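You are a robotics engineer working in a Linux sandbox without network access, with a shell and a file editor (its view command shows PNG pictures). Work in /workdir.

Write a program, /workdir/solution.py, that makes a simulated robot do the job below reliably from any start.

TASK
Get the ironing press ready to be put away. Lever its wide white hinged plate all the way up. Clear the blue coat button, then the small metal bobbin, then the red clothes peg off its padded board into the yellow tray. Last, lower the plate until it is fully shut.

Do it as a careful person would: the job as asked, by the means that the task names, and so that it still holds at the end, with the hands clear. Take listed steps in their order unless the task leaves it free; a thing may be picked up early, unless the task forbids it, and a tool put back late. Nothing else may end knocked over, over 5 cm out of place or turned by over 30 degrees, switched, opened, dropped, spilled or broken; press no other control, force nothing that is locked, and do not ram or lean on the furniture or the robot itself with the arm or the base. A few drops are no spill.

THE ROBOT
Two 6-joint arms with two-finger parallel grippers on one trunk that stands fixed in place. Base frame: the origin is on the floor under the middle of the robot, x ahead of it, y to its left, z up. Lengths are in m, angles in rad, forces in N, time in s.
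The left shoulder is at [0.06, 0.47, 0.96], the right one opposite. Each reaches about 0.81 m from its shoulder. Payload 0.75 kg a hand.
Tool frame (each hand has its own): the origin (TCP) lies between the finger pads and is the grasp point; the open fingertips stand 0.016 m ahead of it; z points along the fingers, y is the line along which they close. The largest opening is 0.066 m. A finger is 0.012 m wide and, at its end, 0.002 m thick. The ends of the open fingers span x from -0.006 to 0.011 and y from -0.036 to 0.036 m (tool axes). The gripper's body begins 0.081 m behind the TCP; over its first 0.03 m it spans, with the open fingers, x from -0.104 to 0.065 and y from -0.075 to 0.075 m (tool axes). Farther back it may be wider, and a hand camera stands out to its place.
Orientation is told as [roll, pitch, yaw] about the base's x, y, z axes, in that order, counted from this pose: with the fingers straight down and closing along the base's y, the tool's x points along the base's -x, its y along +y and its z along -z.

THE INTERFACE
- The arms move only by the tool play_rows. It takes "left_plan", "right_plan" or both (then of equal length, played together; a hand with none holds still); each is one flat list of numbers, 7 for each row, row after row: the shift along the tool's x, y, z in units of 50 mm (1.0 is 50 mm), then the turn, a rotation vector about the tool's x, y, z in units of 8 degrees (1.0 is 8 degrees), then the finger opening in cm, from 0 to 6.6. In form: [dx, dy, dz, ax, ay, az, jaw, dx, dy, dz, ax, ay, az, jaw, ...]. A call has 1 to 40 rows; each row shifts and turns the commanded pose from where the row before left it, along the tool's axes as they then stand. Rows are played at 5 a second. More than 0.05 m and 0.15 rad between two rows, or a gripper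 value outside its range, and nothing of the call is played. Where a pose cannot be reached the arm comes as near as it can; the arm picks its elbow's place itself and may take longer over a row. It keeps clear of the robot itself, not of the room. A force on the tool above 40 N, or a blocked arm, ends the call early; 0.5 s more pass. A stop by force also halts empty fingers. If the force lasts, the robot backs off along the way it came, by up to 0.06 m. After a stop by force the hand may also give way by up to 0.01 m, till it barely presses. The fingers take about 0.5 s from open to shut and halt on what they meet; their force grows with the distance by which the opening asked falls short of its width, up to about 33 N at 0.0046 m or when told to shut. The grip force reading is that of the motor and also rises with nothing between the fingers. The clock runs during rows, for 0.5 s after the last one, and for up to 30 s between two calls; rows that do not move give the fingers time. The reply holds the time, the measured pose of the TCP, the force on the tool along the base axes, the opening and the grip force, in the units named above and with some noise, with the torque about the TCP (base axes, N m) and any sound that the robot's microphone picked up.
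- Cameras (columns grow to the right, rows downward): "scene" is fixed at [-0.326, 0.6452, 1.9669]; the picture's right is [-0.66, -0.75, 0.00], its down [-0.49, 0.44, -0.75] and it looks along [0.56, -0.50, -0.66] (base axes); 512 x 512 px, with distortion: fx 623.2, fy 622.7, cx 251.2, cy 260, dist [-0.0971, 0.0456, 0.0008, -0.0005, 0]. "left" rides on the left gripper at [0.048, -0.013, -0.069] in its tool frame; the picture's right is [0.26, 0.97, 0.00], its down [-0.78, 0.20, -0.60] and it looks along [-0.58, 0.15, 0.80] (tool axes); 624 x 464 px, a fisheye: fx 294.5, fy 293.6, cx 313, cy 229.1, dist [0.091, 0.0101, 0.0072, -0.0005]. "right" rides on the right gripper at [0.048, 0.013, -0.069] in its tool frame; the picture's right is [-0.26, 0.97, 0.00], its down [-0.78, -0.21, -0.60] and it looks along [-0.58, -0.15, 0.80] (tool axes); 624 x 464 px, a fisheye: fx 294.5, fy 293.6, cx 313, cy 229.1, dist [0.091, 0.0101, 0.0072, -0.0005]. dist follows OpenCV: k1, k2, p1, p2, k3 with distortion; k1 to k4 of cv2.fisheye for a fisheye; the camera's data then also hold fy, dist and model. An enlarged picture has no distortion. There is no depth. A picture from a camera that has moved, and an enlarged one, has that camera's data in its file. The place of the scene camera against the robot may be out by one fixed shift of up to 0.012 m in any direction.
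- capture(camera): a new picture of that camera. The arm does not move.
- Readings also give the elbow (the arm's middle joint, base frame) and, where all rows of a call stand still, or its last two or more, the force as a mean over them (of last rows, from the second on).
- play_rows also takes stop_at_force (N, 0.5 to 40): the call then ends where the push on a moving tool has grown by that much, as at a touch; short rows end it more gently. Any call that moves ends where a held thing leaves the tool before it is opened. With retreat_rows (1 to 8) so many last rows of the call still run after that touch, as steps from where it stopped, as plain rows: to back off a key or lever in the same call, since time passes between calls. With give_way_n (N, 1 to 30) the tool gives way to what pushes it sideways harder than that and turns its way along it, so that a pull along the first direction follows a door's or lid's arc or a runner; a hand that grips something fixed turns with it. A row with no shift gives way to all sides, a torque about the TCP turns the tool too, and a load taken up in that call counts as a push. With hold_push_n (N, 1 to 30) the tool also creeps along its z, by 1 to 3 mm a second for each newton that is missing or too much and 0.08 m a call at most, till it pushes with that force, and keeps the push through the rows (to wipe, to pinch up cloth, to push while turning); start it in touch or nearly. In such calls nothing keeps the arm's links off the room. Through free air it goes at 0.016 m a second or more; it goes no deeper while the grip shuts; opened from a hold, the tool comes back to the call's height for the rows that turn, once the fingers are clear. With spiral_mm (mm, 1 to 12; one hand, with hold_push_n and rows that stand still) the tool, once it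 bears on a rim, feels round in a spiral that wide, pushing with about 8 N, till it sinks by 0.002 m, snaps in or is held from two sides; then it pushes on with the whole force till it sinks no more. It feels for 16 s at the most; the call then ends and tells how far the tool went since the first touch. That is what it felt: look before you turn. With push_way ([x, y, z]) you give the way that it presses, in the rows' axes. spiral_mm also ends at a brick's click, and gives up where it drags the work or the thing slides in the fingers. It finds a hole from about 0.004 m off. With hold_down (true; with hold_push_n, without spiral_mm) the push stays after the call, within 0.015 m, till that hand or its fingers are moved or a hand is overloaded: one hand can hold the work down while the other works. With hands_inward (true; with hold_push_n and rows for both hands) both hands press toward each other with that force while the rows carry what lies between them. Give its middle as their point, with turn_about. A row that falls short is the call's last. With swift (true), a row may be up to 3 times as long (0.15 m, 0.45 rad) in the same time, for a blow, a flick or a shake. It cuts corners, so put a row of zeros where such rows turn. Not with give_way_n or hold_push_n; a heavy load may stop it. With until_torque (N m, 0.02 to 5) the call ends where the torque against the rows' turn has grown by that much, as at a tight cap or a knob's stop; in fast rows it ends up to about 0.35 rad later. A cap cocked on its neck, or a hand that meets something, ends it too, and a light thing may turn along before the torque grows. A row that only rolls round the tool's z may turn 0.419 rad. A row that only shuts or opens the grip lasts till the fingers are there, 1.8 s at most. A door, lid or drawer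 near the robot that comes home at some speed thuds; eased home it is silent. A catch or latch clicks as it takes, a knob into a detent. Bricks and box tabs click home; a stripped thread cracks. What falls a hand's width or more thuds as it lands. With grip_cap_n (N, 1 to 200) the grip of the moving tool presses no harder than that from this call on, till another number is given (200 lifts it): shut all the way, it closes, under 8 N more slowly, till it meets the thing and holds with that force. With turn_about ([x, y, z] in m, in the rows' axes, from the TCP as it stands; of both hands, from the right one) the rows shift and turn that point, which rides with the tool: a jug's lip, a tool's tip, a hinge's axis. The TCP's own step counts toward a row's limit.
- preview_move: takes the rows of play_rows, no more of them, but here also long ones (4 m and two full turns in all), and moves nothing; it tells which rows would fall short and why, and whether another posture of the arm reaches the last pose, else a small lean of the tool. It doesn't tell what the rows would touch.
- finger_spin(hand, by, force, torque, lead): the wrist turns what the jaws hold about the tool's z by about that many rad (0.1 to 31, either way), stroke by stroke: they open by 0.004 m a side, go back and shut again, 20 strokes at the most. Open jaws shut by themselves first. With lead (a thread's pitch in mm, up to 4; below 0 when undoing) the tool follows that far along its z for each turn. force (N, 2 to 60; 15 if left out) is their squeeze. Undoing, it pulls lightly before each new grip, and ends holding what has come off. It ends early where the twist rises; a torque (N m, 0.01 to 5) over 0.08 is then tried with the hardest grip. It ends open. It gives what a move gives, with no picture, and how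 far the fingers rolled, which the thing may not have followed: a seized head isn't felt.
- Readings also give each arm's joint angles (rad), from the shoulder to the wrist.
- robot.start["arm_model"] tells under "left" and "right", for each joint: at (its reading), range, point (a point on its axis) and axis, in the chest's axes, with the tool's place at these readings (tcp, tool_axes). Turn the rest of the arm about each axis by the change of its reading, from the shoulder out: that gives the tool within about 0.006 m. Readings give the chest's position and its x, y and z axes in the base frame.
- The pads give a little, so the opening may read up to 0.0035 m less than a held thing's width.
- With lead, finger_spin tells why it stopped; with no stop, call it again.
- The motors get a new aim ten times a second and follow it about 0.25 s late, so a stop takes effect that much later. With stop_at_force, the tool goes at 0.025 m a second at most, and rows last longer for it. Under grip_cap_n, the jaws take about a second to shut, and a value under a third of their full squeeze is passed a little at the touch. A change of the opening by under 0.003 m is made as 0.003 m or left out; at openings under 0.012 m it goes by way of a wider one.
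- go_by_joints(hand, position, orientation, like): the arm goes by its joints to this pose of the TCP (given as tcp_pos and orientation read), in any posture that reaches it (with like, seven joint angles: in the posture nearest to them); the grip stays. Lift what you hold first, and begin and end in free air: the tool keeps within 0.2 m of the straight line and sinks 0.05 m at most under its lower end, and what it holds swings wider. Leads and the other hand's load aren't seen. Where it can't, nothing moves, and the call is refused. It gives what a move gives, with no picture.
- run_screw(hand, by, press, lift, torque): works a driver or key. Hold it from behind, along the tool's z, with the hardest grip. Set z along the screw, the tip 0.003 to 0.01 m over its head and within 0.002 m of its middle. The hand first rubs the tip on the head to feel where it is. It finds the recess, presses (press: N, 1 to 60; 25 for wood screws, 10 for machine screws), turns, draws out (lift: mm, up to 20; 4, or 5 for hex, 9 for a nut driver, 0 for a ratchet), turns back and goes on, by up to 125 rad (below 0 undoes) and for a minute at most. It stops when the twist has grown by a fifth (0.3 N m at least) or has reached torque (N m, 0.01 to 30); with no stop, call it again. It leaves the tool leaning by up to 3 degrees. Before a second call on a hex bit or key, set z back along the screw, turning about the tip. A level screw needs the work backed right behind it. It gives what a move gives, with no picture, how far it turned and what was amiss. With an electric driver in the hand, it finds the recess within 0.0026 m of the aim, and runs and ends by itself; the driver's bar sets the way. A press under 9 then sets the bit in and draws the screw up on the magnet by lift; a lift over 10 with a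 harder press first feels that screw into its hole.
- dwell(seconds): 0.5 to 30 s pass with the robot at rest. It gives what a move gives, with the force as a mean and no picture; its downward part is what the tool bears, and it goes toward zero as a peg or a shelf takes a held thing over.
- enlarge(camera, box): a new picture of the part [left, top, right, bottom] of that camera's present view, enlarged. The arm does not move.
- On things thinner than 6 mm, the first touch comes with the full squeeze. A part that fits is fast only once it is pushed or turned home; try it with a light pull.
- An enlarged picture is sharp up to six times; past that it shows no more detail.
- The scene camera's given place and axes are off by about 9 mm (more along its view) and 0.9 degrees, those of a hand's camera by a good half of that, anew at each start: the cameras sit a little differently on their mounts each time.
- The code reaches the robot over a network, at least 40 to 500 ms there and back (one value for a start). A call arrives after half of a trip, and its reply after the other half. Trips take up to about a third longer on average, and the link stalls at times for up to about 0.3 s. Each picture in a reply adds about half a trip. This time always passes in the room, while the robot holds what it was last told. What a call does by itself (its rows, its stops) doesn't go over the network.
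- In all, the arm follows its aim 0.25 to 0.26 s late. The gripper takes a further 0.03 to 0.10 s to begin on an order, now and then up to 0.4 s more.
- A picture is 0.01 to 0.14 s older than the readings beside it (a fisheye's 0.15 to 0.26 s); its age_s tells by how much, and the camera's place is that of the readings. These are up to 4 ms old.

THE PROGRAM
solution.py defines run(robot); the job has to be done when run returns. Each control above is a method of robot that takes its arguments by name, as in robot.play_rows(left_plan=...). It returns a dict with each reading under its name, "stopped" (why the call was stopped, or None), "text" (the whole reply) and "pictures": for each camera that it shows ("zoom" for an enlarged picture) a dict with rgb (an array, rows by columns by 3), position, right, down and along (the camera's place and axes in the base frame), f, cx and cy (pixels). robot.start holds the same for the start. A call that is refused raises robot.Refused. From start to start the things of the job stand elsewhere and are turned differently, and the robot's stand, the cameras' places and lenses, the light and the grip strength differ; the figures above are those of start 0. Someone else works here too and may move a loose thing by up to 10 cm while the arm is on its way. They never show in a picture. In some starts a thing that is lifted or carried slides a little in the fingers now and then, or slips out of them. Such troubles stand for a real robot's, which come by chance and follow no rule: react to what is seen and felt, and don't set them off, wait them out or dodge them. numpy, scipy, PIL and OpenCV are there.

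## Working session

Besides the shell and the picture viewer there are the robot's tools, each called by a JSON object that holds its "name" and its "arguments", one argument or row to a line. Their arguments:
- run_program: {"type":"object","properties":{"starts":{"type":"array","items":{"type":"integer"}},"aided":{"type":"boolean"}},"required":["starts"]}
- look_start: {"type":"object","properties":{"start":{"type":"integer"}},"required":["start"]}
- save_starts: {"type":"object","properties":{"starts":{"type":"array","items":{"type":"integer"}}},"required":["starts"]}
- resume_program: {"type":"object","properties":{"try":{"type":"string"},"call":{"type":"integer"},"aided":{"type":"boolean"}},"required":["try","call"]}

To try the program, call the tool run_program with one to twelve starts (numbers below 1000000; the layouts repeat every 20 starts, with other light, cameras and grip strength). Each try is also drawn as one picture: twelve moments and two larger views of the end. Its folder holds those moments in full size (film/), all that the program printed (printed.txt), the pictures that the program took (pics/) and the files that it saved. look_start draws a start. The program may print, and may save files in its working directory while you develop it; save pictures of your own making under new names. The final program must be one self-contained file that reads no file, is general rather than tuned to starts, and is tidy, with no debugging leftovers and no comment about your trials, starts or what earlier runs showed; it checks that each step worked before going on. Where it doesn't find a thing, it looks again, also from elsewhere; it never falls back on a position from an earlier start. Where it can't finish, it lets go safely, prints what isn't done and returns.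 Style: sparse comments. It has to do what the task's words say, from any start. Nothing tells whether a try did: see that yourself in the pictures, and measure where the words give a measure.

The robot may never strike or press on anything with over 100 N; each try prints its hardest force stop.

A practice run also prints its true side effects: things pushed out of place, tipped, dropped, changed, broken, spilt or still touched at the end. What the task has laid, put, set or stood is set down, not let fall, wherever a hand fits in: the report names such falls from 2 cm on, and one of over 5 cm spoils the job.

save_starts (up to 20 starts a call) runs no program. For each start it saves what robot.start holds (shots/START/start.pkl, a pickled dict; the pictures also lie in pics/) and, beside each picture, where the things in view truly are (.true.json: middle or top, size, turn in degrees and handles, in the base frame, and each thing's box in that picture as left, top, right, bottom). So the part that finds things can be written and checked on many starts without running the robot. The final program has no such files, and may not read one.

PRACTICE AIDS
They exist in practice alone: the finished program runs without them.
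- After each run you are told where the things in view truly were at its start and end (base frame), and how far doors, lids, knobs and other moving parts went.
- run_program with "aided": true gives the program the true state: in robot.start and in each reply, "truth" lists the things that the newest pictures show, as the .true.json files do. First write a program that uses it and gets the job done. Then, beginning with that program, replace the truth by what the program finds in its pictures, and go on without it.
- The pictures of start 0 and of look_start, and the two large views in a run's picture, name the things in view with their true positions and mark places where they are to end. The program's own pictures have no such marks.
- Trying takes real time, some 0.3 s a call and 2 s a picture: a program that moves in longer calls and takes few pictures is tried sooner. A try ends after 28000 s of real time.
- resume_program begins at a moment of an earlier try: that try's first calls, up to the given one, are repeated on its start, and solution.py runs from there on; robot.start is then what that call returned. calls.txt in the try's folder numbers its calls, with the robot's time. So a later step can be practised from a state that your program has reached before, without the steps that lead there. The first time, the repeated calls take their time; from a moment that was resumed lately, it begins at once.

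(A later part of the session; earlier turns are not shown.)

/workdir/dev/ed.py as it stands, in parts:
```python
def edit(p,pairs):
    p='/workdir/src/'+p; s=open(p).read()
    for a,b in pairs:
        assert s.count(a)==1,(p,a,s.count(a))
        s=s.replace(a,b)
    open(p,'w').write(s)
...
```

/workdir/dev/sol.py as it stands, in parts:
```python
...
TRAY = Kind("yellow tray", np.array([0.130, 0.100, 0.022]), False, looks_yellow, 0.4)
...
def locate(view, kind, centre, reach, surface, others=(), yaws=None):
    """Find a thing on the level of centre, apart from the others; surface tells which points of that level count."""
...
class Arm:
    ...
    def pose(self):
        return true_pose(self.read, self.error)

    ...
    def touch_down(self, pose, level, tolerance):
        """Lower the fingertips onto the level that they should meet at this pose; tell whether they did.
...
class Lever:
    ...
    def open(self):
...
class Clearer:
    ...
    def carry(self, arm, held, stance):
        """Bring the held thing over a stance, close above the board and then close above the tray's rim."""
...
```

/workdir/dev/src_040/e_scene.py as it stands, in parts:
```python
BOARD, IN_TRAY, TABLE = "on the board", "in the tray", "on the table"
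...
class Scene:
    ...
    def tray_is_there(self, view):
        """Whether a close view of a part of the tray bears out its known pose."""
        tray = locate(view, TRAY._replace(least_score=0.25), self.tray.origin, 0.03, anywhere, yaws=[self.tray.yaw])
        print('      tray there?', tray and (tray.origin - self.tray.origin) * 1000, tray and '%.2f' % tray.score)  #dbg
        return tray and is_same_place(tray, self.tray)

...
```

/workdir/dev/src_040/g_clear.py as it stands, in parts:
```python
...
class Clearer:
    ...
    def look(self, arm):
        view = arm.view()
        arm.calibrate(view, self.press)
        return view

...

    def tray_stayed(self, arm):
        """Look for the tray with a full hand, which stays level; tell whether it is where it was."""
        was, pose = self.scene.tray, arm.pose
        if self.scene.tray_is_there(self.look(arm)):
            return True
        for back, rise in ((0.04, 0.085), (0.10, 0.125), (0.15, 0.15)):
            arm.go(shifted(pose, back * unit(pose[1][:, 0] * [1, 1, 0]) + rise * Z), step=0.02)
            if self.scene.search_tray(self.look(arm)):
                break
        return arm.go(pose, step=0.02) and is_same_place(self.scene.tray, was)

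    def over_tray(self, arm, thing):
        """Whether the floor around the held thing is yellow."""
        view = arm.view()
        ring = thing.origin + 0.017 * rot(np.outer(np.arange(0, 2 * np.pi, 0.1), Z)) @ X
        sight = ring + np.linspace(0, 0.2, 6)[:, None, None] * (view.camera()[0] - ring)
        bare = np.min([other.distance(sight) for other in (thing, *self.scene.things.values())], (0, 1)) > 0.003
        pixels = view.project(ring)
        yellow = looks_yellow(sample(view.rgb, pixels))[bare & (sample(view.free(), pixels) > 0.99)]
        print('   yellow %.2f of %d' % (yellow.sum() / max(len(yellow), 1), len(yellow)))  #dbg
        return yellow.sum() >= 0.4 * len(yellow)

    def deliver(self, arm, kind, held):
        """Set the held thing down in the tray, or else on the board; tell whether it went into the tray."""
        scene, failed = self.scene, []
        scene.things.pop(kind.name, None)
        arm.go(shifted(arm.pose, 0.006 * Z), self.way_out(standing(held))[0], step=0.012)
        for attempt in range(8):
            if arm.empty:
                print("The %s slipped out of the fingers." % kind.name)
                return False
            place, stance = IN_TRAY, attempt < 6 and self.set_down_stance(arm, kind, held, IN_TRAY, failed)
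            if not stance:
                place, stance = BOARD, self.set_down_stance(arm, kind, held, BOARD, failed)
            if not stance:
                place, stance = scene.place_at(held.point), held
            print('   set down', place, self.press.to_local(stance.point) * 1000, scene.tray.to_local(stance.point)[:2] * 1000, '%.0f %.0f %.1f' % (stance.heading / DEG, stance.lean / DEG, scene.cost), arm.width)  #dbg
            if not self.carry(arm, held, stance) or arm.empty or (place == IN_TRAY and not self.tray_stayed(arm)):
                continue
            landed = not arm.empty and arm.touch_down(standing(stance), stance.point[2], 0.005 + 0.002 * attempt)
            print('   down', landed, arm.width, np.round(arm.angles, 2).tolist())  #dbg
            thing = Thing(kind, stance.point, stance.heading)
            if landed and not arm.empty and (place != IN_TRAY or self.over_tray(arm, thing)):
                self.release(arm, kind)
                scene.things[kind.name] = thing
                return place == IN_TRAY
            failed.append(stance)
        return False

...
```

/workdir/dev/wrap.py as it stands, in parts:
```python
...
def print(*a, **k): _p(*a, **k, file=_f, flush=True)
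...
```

View /workdir/pics/v.png

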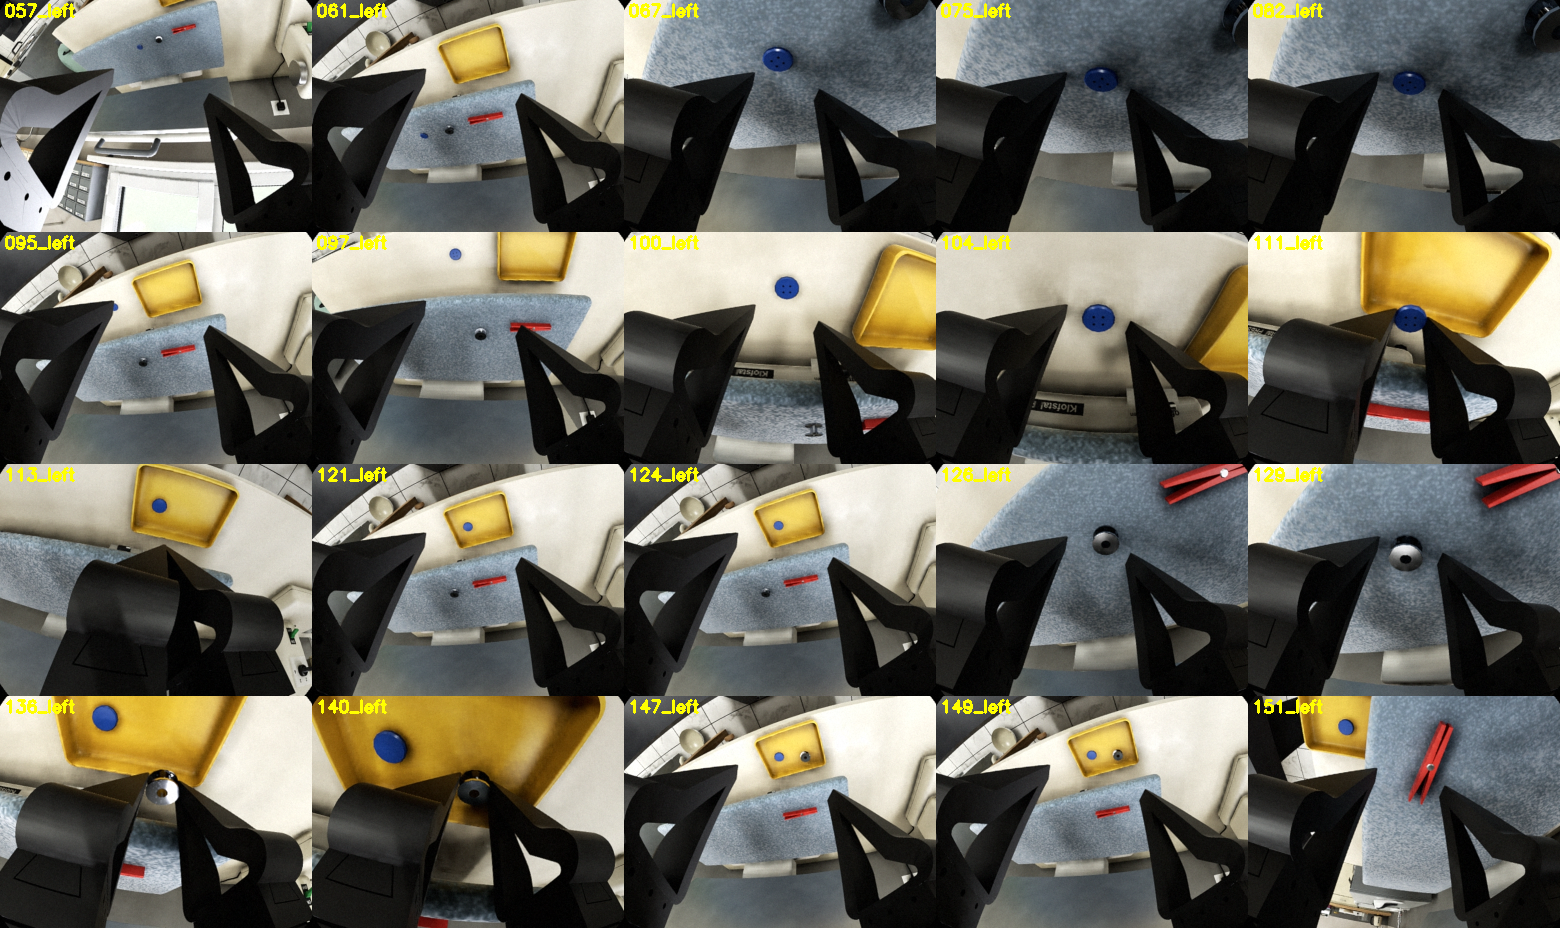

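```bash
cd /workdir; cat src/e_scene.py; cat dev/replay2.py | head -50; grep -a "tray \[\|tray there\|is there\|low tray" runs/03[139]*/log.txt runs/029*/log.txt | grep -av "^.*:      tray \[" | head -40
```

```text
BOARD, IN_TRAY, TABLE = "on the board", "in the tray", "on the table"
LEVELS = {BOARD: 0.0, IN_TRAY: TABLE_Z + 0.004, TABLE: TABLE_Z}
TRAY_WALL, TABLE_FRONT = 0.004, -0.25

Stance = namedtuple("Stance", "point heading lean")


def block(low, high, step):
    """Points that fill a box."""
    grid = np.meshgrid(*[np.linspace(a, b, int((b - a) / step) + 2) for a, b in zip(low, high)])
    return np.stack(grid, -1).reshape(-1, 3)


HAND_BODY = np.vstack([block([-0.025, -0.075, -0.115], [0.025, 0.075, -0.081], 0.025),
                       block([-0.112, -0.023, -0.14], [-0.04, 0.023, -0.094], 0.025),
                       block([0.04, -0.025, -0.10], [0.065, 0.025, -0.081], 0.025),
                       block([0.04, -0.02, -0.08], [0.052, 0.02, -0.068], 0.025),
                       block([-0.04, -0.04, -0.25], [0.04, 0.04, -0.115], 0.04)])


def finger_points(opening):
    finger = np.vstack([line(FINGER_HULL[a], FINGER_HULL[b], 14) for a, b in ((0, 5), (1, 3), (2, 4), (1, 6))])
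    return np.vstack([(finger + Y * opening / 2) * [1, side, 1] for side in (-1, 1)])


def bite(lean):
    """In the tool frame: the point of a surface whose thing the leaning fingertips pinch best."""
    ahead = 0.005 * max(1 - lean / (45 * DEG), 0)
    return np.array([TIP_NEAR - ahead * np.cos(lean), 0, TIP_Z + ahead * np.sin(lean)])


def standing(stance):
    axes = leaning(stance.heading, stance.lean)
    return stance.point - axes @ bite(stance.lean), axes


def anywhere(points, eye):
    return True


def is_same_place(thing, other):
    return np.linalg.norm(thing.origin - other.origin) < 0.006 and abs(np.sin(thing.yaw - other.yaw)) < 0.1


class Scene:
    """What is known of the press, the tray and the loose things."""

    def __init__(self, press):
        self.press, self.tray, self.things = press, None, {}

    def level(self, place):
        return self.press.origin[2] + LEVELS[place]

    def place_at(self, point):
        return min(LEVELS, key=lambda place: abs(self.level(place) - point[2]))

    def surface(self, place, margin=0.0):
        def shows(points, eye):
            local = self.press.to_local(points)
            if place == BOARD:
                inside = (abs(local[..., :2]) < [BOARD_X - 0.004 + margin, BOARD_Y - 0.004 + margin]).all(-1)
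                return inside & ~hidden_by_plate(self.press, eye, points)
            beyond = (abs(self.tray.to_local(points)[..., :2]) - TRAY.size[:2] / 2).max(-1) if self.tray else 1.0
            if place == IN_TRAY:
                return beyond < margin
            return (TABLE_FRONT < local[..., 0]) & (local[..., 0] < -BOARD_X + margin) & (beyond > 0.005)
        return shows

    def lookalikes(self, kind):
        """Under glare the other things can pass for metal."""
        return [thing for thing in self.things.values() if kind is BOBBIN and thing.kind is not BOBBIN]

    def search(self, view, kind, place):
        if place == IN_TRAY:
            centre, reach = self.tray.origin, 0.09
        else:
            centre, reach = self.press.to_base([0 if place == BOARD else -0.25, 0.05, 0]), 0.35
        centre = np.r_[centre[:2], self.level(place)]
        return locate(view, kind, centre, reach, self.surface(place), self.lookalikes(kind))

    def search_near(self, view, thing, reach):
        surface = self.surface(self.place_at(thing.origin), 0.008)
        return locate(view, thing.kind, thing.origin, reach, surface, self.lookalikes(thing.kind))

    def search_tumbled(self, view, kind):
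        """A thing that has come to lie on its edge in the tray shows only as a lump among the others."""
        centre = np.r_[self.tray.origin[:2], self.level(IN_TRAY)]
        others = [thing for thing in self.things.values() if thing.kind is not kind]
        lump = locate(view, LUMP, centre, 0.09, self.surface(IN_TRAY), others)
        return lump and Thing(kind, lump.origin, 0.0, lump.score)

    def search_tray(self, view):
        """Update the pose of the tray and of what lies in it, if the view shows enough of it."""
        centre = self.press.to_base([-0.25, 0.1, TABLE_Z])
        tray = locate(view, TRAY, centre, 0.35, anywhere)
        tray = tray and locate(view, TRAY, tray.origin, 0.03, anywhere)
        if tray is None:
            return False
        rim = tray.to_base(block(TRAY.size * [-0.5, -0.5, 1], TRAY.size * [0.5, 0.5, 1], 0.01))
        seen = np.mean(sample(view.free(), view.project(rim)) > 0.99)
        print('      tray', self.press.to_local(tray.origin) * 1000, '%.1f deg score %.2f seen %.2f' % (tray.yaw / DEG, tray.score, seen))  #dbg
        if seen < 0.65:
            return False
        if self.tray:
            turn = (tray.yaw - self.tray.yaw + np.pi / 2) % np.pi - np.pi / 2
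            tray = Thing(TRAY, tray.origin, self.tray.yaw + turn)
            for name, thing in self.things.items():
                if self.place_at(thing.origin) == IN_TRAY:
                    origin = tray.to_base(self.tray.to_local(thing.origin))
                    self.things[name] = Thing(thing.kind, origin, thing.yaw + turn)
        self.tray = tray
        return True

    def tray_is_there(self, view):
        """Whether a close view of a part of the tray bears out its known pose."""
        tray = locate(view, TRAY._replace(least_score=0.25), self.tray.origin, 0.03, anywhere, yaws=[self.tray.yaw])
        print('      tray there?', tray and (tray.origin - self.tray.origin) * 1000, tray and '%.2f' % tray.score)  #dbg
        return tray and is_same_place(tray, self.tray)

    def room(self, points, floor=None, skip=None):
        """How far these points stay from everything but one surface and one thing."""
        local, plate = self.press.to_local(points), self.press.to_plate(points, self.press.angle)
        gaps = [box_distance(plate, PLATE_LOW, PLATE_HIGH),
                box_distance(plate, BAR - [0.01, BAR_HALF + 0.01, 0.01], BAR + [0.05, BAR_HALF + 0.01, 0.01]),
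                box_distance(local, [BOARD_X, -BOARD_Y, TABLE_Z], HINGE + [0.05, BOARD_Y, 0.03])]
        if floor != BOARD:
            gaps.append(box_distance(local, [-BOARD_X, -BOARD_Y, TABLE_Z], [BOARD_X, BOARD_Y, 0]))
        if floor is None:
            gaps.append(local[..., 2] - TABLE_Z)
        in_tray = self.tray.to_local(points)
        from_wall = abs((abs(in_tray[..., :2]) - TRAY.size[:2] / 2).max(-1) + TRAY_WALL / 2) - TRAY_WALL / 2
        gaps.append(np.maximum(from_wall, in_tray[..., 2] - TRAY.size[2]))
        gaps += [thing.distance(points) for name, thing in self.things.items() if name != skip]
        return np.min(gaps)

    def headroom(self, pose):
        body = self.press.to_plate(pose[0] + HAND_BODY @ pose[1].T, self.press.angle)
        return box_distance(body, np.r_[BAR[0] - 0.01, PLATE_LOW[1:]], PLATE_HIGH).min()

    def best_stance(self, arm, kind, place, opening, choices, load=None):
        """Of (stance, cost) choices, the one that suits the arm and leaves the most room; None if none will do."""
        fingers, ranked = finger_points(opening), []
        for stance, cost in choices:
            tcp, axes = standing(stance)
            body = self.room(tcp + HAND_BODY @ axes.T, None, kind.name)
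            tips = self.room(tcp + fingers @ axes.T, place, kind.name)
            held = 1.0 if load is None else self.room(tcp + load @ axes.T, place, kind.name)
            if body > 0.003 and min(tips, held) > -0.003:
                lack = np.maximum([0.03 - body, 0.014 - body, 0.006 - tips, 0.014 - held], 0)
                ranked.append((cost + lack @ [30, 150, 400, 300], stance))
        best = (np.inf, None)
        for cost, stance in sorted(ranked, key=lambda choice: choice[0]):
            if cost >= best[0]:
                break
            cost += self.strain(arm, standing(stance))
            if cost < best[0]:
                best = cost, stance
        self.cost = best[0]  #dbg
        return best[1]

    def strain(self, arm, pose):
        """The cost of the arm's posture: high near a joint's end, a straight elbow or wrist, or the plate."""
        if np.linalg.norm(arm.to_wrist(pose)) > arm.joints.reach:
            return np.inf
        angles, miss = arm.joints.solve(pose, np.array([-arm.heading_to(pose[0]), 0.4, 1.5, 0, 1.0, 0]))
        spare = np.min(abs(angles[:, None] - arm.joints.range))
        forearm = self.room(line(*arm.joints.chain(angles)[1][[2, 4]], 6))
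        elbow, wrist = angles[2], angles[4]
        if miss > 0.0005 or spare < 0.06 or elbow < 0.4 or wrist < 0.15 or forearm < 0.055:
            return np.inf
        return 10 * (max(0.9 - elbow, 0) + max(0.45 - wrist, 0) + max(0.2 - spare, 0)) + 0.5 * abs(angles[3])


"""views(run): like replay.views but keeps the injected tail of the run's program."""
import replay, re
src=open('/workdir/dev/replay.py').read().replace("src=open(d+'/solution.py').read().split('import pickle, time')[0];","full=open(d+'/solution.py').read(); src=full.split('import pickle, time')[0]+''.join(full.partition('# dev only')[1:]);")
exec(src)
runs/031_start42/log.txt:   set down in the tray [-186.2  207.7  -81. ] [34. 19.] -31 24 0.8 0.0204
runs/031_start42/log.txt:   set down in the tray [-185.2  216.7  -81. ] [25. 19.] -1 8 0.6 0.0205
runs/031_start42/log.txt:      tray there? [-1.2  2.5  0. ] 0.61
runs/031_start42/log.txt:   set down in the tray [-190.7  266.5  -81. ] [-25.  19.] -31 16 1.5 0.0198
runs/031_start42/log.txt:   set down in the tray [-190.1  268.1  -81. ] [-25.  19.] -31 16 0.9 0.0218
runs/031_start42/log.txt:      tray there? [-2.5 -2.5  0. ] 0.58
runs/031_start42/log.txt:   set down in the tray [-217.8  241.9  -81. ] [ -0. -11.] -76 8 1.7 0.0132
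runs/031_start45/log.txt:   set down in the tray [-187.3  335.9  -81. ] [ 34. -19.] 36 32 1.3 0.0203
runs/031_start45/log.txt:   set down in the tray [-184.7  270.3  -81. ] [-34. -19.] -39 16 1.1 0.0203
runs/031_start45/log.txt:      tray there? [ 0.  -2.5  0. ] 0.44
runs/031_start45/log.txt:   set down in the tray [-186.6  323.5  -81. ] [ 25. -19.] -39 16 0.8 0.0199
runs/031_start45/log.txt:   set down in the tray [-187.1  325.5  -81. ] [ 25. -19.] -39 8 0.6 0.0185
runs/031_start45/log.txt:      tray there? [ 0.  -1.2  0. ] 0.56
runs/031_start45/log.txt:   set down in the tray [-224.1  297.8  -81. ] [-0. 19.] -99 16 2.2 0.0133
runs/031_start45/log.txt:   set down in the tray [-224.1  298.5  -81. ] [-0. 19.] -84 24 1.9 0.0133
runs/031_start45/log.txt:      tray there? [-3.7 -3.7  0. ] 0.43
runs/031_start49/log.txt:   set down in the tray [-188.2  168.7  -81. ] [34. 19.] -44 16 0.9 0.0201
runs/031_start49/log.txt:   set down in the tray [-185.9  168.1  -81. ] [34. 19.] -44 16 0.4 0.0205
runs/031_start49/log.txt:      tray there? [-1.2 -1.2  0. ] 0.55
runs/031_start49/log.txt:   set down in the tray [-184.4  229.2  -81. ] [-25.  19.] -14 16 0.7 0.0201
runs/031_start49/log.txt:   set down in the tray [-184.2  228.6  -81. ] [-25.  19.] 1 8 0.9 0.0186
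runs/031_start49/log.txt:      tray there? [7.5 0.  0. ] 0.56
runs/031_start49/log.txt:   set down in the tray [-214.5  201.5  -81. ] [ -0. -11.] -89 8 1.7 0.0133
runs/031_start54/log.txt:   set down in the tray [-170.6  174.1  -81. ] [-25. -19.] -21 32 1.0 0.0202
runs/031_start54/log.txt:   set down in the tray [-167.5  176.6  -81. ] [-25. -19.] -6 16 0.7 0.0207
runs/031_start54/log.txt:      tray there? [-1.2 -2.5  0. ] 0.47
runs/031_start54/log.txt:   set down in the tray [-170.4  233.1  -81. ] [ 25. -19.] -5 16 0.8 0.0202
runs/031_start54/log.txt:   set down in the tray [-189.1  234.2  -81. ] [25.  0.] -20 16 2.2 0.0132
runs/033_start57/log.txt:   set down in the tray [-170.1  175.3  -81. ] [-25. -19.] -19 24 0.9 0.0204
runs/033_start57/log.txt:      tray there? [-1.2  0.   0. ] 0.53
runs/033_start57/log.txt:   set down in the tray [-169.4  234.3  -81. ] [ 25. -19.] -3 16 0.9 0.0202
runs/033_start57/log.txt:      tray there? [-2.5  0.   0. ] 0.53
runs/033_start57/log.txt:   set down in the tray [-188.2  214.5  -81. ] [0. 0.] -2 8 2.6 0.0132
runs/033_start57/log.txt:      tray there? [-3.7 -1.2  0. ] 0.43
runs/033_start58/log.txt:   set down in the tray [-171.3  175.6  -81. ] [25. 19.] -18 24 0.9 0.0205
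runs/033_start58/log.txt:   set down in the tray [-169.3  226.1  -81. ] [-25.  19.] -3 16 0.9 0.0202
runs/033_start58/log.txt:      tray there? [ 1.3 -2.5  0. ] 0.46
runs/033_start58/log.txt:   set down in the tray [-200.5  206.   -81. ] [ -0. -11.] -78 8 2.3 0.0131
runs/033_start58/log.txt:      tray there? [-1.2 -2.5  0. ] 0.34
runs/033_start65/log.txt:   set down in the tray [-187.   336.5  -81. ] [ 34. -19.] 36 32 1.3 0.0203
```

```bash
cd /workdir && grep -ah "tray there" runs/0[234]*/log.txt | awk '{$1="";$2="";print}' | tr '\n' ';' ; echo; python - <<'E'
# how often the high fallback look ran in unaided tries: carry(>=4s) capture move capture
import glob
for r in sorted(glob.glob('runs/032*')+glob.glob('runs/038*')+glob.glob('runs/040*')):
    L=[l.split() for l in open(r+'/calls.txt')]; t=[float(l[1]) for l in L]; c=[l[3]=='capture' for l in L]
    d=[0]+[b-a for a,b in zip(t,t[1:])]
    hits=[i+1 for i in range(4,len(L)-4) if d[i]>4 and c[i+1] and not c[i+2] and c[i+3] and not any(c[i-3:i]) and 1.0<d[i-2]<1.7 and d[i-1]>1.7 and not c[i+4] and d[i+4]<3.2]
    print(r[5:],hits,end='; ')
E
```

```text
  [-5. 0. 0.] 0.45;  [-3.7 -5. 0. ] 0.48;  [-1.2 2.5 0. ] 0.61;  [-2.5 -2.5 0. ] 0.58;  [ 0. -2.5 0. ] 0.44;  [ 0. -1.2 0. ] 0.56;  [-3.7 -3.7 0. ] 0.43;  [-1.2 -1.2 0. ] 0.55;  [7.5 0. 0. ] 0.56;  [-1.2 -2.5 0. ] 0.47;  [-1.2 0. 0. ] 0.53;  [-2.5 0. 0. ] 0.53;  [-3.7 -1.2 0. ] 0.43;  [ 1.3 -2.5 0. ] 0.46;  [-1.2 -2.5 0. ] 0.34;  [-1.2 3.8 0. ] 0.40;  [-3.7 0. 0. ] 0.41;  [-5. -3.7 0. ] 0.34;  [-2.5 -5. 0. ] 0.37;  [ 0. -2.5 0. ] 0.45;  [-2.5 -2.5 0. ] 0.34;
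032_start56 []; 032_start57 []; 032_start58 []; 032_start59 []; 032_start60 []; 032_start61 []; 032_start62 [127]; 032_start63 []; 032_start64 []; 032_start65 [233]; 038_start66 []; 038_start67 []; 038_start68 [77]; 038_start69 [87]; 038_start70 []; 038_start71 []; 038_start72 []; 038_start73 [91]; 038_start74 []; 038_start75 []; 038_start76 [106, 134]; 038_start77 []; 040_start73 [88]; 
```

```bash
cd /workdir/dev && python - <<'E'
from ed import edit
edit('e_scene.py', [
('''def is_same_place(thing, other):
    return np.linalg.norm(thing.origin - other.origin) < 0.006 and abs(np.sin(thing.yaw - other.yaw)) < 0.1


''', ''),
('''        """Update the pose of the tray and of what lies in it, if the view shows enough of it."""''',
 '''        """Update the tray's pose, if the view shows enough of it."""'''),
('''        if tray is None:
            return False
''', '''        if tray is None:
            return
'''),
('''        if seen < 0.65:
            return False
        if self.tray:
''', '''        if seen > 0.65:
            self.move_tray(tray)

    def move_tray(self, tray):
        """What lies in the tray moves with it."""
        if self.tray:
'''),
('''        self.tray = tray
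        return True
''', '''        self.tray = tray
'''),
('''    def tray_is_there(self, view):
        """Whether a close view of a part of the tray bears out its known pose."""
        tray = locate(view, TRAY._replace(least_score=0.25), self.tray.origin, 0.03, anywhere, yaws=[self.tray.yaw])
''', '''    def follow_tray(self, view):
        """Tell whether a close view of a part of the tray shows it moved, and note where to."""
        tray = locate(view, TRAY._replace(least_score=0.25), self.tray.origin, 0.12, anywhere, yaws=[self.tray.yaw])
'''),
('''        return tray and is_same_place(tray, self.tray)
''', '''        moved = tray and np.linalg.norm(tray.origin - self.tray.origin) > 0.011
        if moved:
            self.move_tray(tray)
        return moved
'''),
])
s = open('../src/g_clear.py').read()
a, b = s.index('    def tray_stayed'), s.index('    def over_tray')
open('../src/g_clear.py', 'w').write(s[:a] + s[b:])
edit('g_clear.py', [
('''            if not self.carry(arm, held, stance) or arm.empty or (place == IN_TRAY and not self.tray_stayed(arm)):
                continue
            landed = not arm.empty and arm.touch_down(''', '''            if not self.carry(arm, held, stance) or (place == IN_TRAY and scene.follow_tray(self.look(arm))):
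                continue
            landed = not arm.empty and arm.touch_down('''),
])
E
cd .. && bash dev/build.sh && python dev/lint.py; cat dev/replay.py; grep -n "def deliver" -A32 src/g_clear.py | grep -v dbg
```

```text
unused ['run']
double blanks [] lines 1444
long []
dbg []
"""replay.py RUN: re-run the run's own solution.py on its recorded replies; cache every locate call and the arm/press state."""
import sys, glob, pickle, os, builtins, copy, numpy as np
def replay(run):
    fn='/workdir/dev/rp_%s.pkl'%run
    if os.path.exists(fn): return pickle.load(open(fn,'rb'))
    d='/workdir/runs/'+run; recs=[pickle.load(open(f,'rb')) for f in sorted(glob.glob(d+'/rec*.pkl'))]
    src=open(d+'/solution.py').read().split('import pickle, time')[0]; g={'print':lambda *a,**k:None,'__name__':'m'}; exec(src,g)
    out=dict(views={},state={},finds=[])
    class R:
        Refused=RuntimeError
        def __init__(s): s.start=recs[0][2]; s.n=0; s.truth={t['name']:t for t in s.start.get('truth',[])}
        def __getattr__(s,name):
            def call(**kw):
                out['state'][s.n]={a.hand:dict(bias=a.bias.copy(),pose=a.pose,angles=a.angles,mount=a.mount,error=a.error) for a in arms}
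                s.n+=1; n,k,r=recs[s.n]; assert n==name,(s.n,n,name); s.truth.update({t['name']:t for t in r.get('truth',[])}); return r
            return call
    r=R(); arms=[]; A=g['Arm']; init=A.__init__; view=A.view; views={}; loc=g['locate']; S=g['Scene']; si=S.__init__; scenes=[]
    def i2(s,*a): init(s,*a); arms.append(s)
    def v2(s,picture=None):
        v=view(s,picture); v.n=r.n if picture is None else s.hand; v.hand=s.hand; v.truth=dict(r.truth); views[v.n]=v; return v
    def s2(s,*a): si(s,*a); scenes.append(s)
    def l2(v,kind,centre,reach,*surface):
        t=loc(v,kind,centre,reach,*surface); out['finds'].append((v.n,kind.name,centre,reach,t and (t.origin,t.yaw,t.score))); return t
    A.__init__=i2; A.view=v2; g['locate']=l2; S.__init__=s2
    try: g['run'](r)
    except Exception as e: print('replay ended',r.n,repr(e)[:100])
    out['views']={k:dict(hand=v.hand,pose=v.pose,opening=v.opening,mount=v.mount,error=v.error,truth=v.truth) for k,v in views.items()}
    if scenes: out['press']=(scenes[0].press.origin,scenes[0].press.yaw)
    pickle.dump(out,open(fn,'wb')); return out
def views(run):
    from data import load, Press, DEG
    o=replay(run); V=load(run)
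    for k,c in o['views'].items():
        if k in V: V[k].mount,V[k].error,V[k].truth=c['mount'],c['error'],c['truth']
    return V,Press(*o['press'],60*DEG),o
209:    def deliver(self, arm, kind, held):
210-        """Set the held thing down in the tray, or else on the board; tell whether it went into the tray."""
211-        scene, failed = self.scene, []
212-        scene.things.pop(kind.name, None)
213-        arm.go(shifted(arm.pose, 0.006 * Z), self.way_out(standing(held))[0], step=0.012)
214-        for attempt in range(8):
215-            if arm.empty:
216-                print("The %s slipped out of the fingers." % kind.name)
217-                return False
218-            place, stance = IN_TRAY, attempt < 6 and self.set_down_stance(arm, kind, held, IN_TRAY, failed)
219-            if not stance:
220-                place, stance = BOARD, self.set_down_stance(arm, kind, held, BOARD, failed)
221-            if not stance:
222-                place, stance = scene.place_at(held.point), held
224-            if not self.carry(arm, held, stance) or (place == IN_TRAY and scene.follow_tray(self.look(arm))):
225-                continue
226-            landed = not arm.empty and arm.touch_down(standing(stance), stance.point[2], 0.005 + 0.002 * attempt)
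228-            thing = Thing(kind, stance.point, stance.heading)
229-            if landed and not arm.empty and (place != IN_TRAY or self.over_tray(arm, thing)):
230-                self.release(arm, kind)
231-                scene.things[kind.name] = thing
232-                return place == IN_TRAY
233-            failed.append(stance)
234-        return False
235-
236-    def release(self, arm, kind):
237-        arm.push([arm.pose], [-2 * Z])
238-        arm.set_jaw(max(arm.width, kind.size[1]) + 0.007)
239-        arm.go(shifted(arm.pose, 0.008 * Z), step=0.008)
240-
241-    def move(self, arm, thing, stance, least_width):
```

```bash
cd /workdir; ls runs | tail -20; wc -l solution.py; grep -n "follow_tray" -r src
```

```text
033_start58
033_start65
034_start58
035_start58
036_start58
037_start58
038_start66
038_start67
038_start68
038_start69
038_start70
038_start71
038_start72
038_start73
038_start74
038_start75
038_start76
038_start77
039_start73
040_start73
1444 solution.py
src/e_scene.py:112:    def follow_tray(self, view):
src/g_clear.py:224:            if not self.carry(arm, held, stance) or (place == IN_TRAY and scene.follow_tray(self.look(arm))):
```

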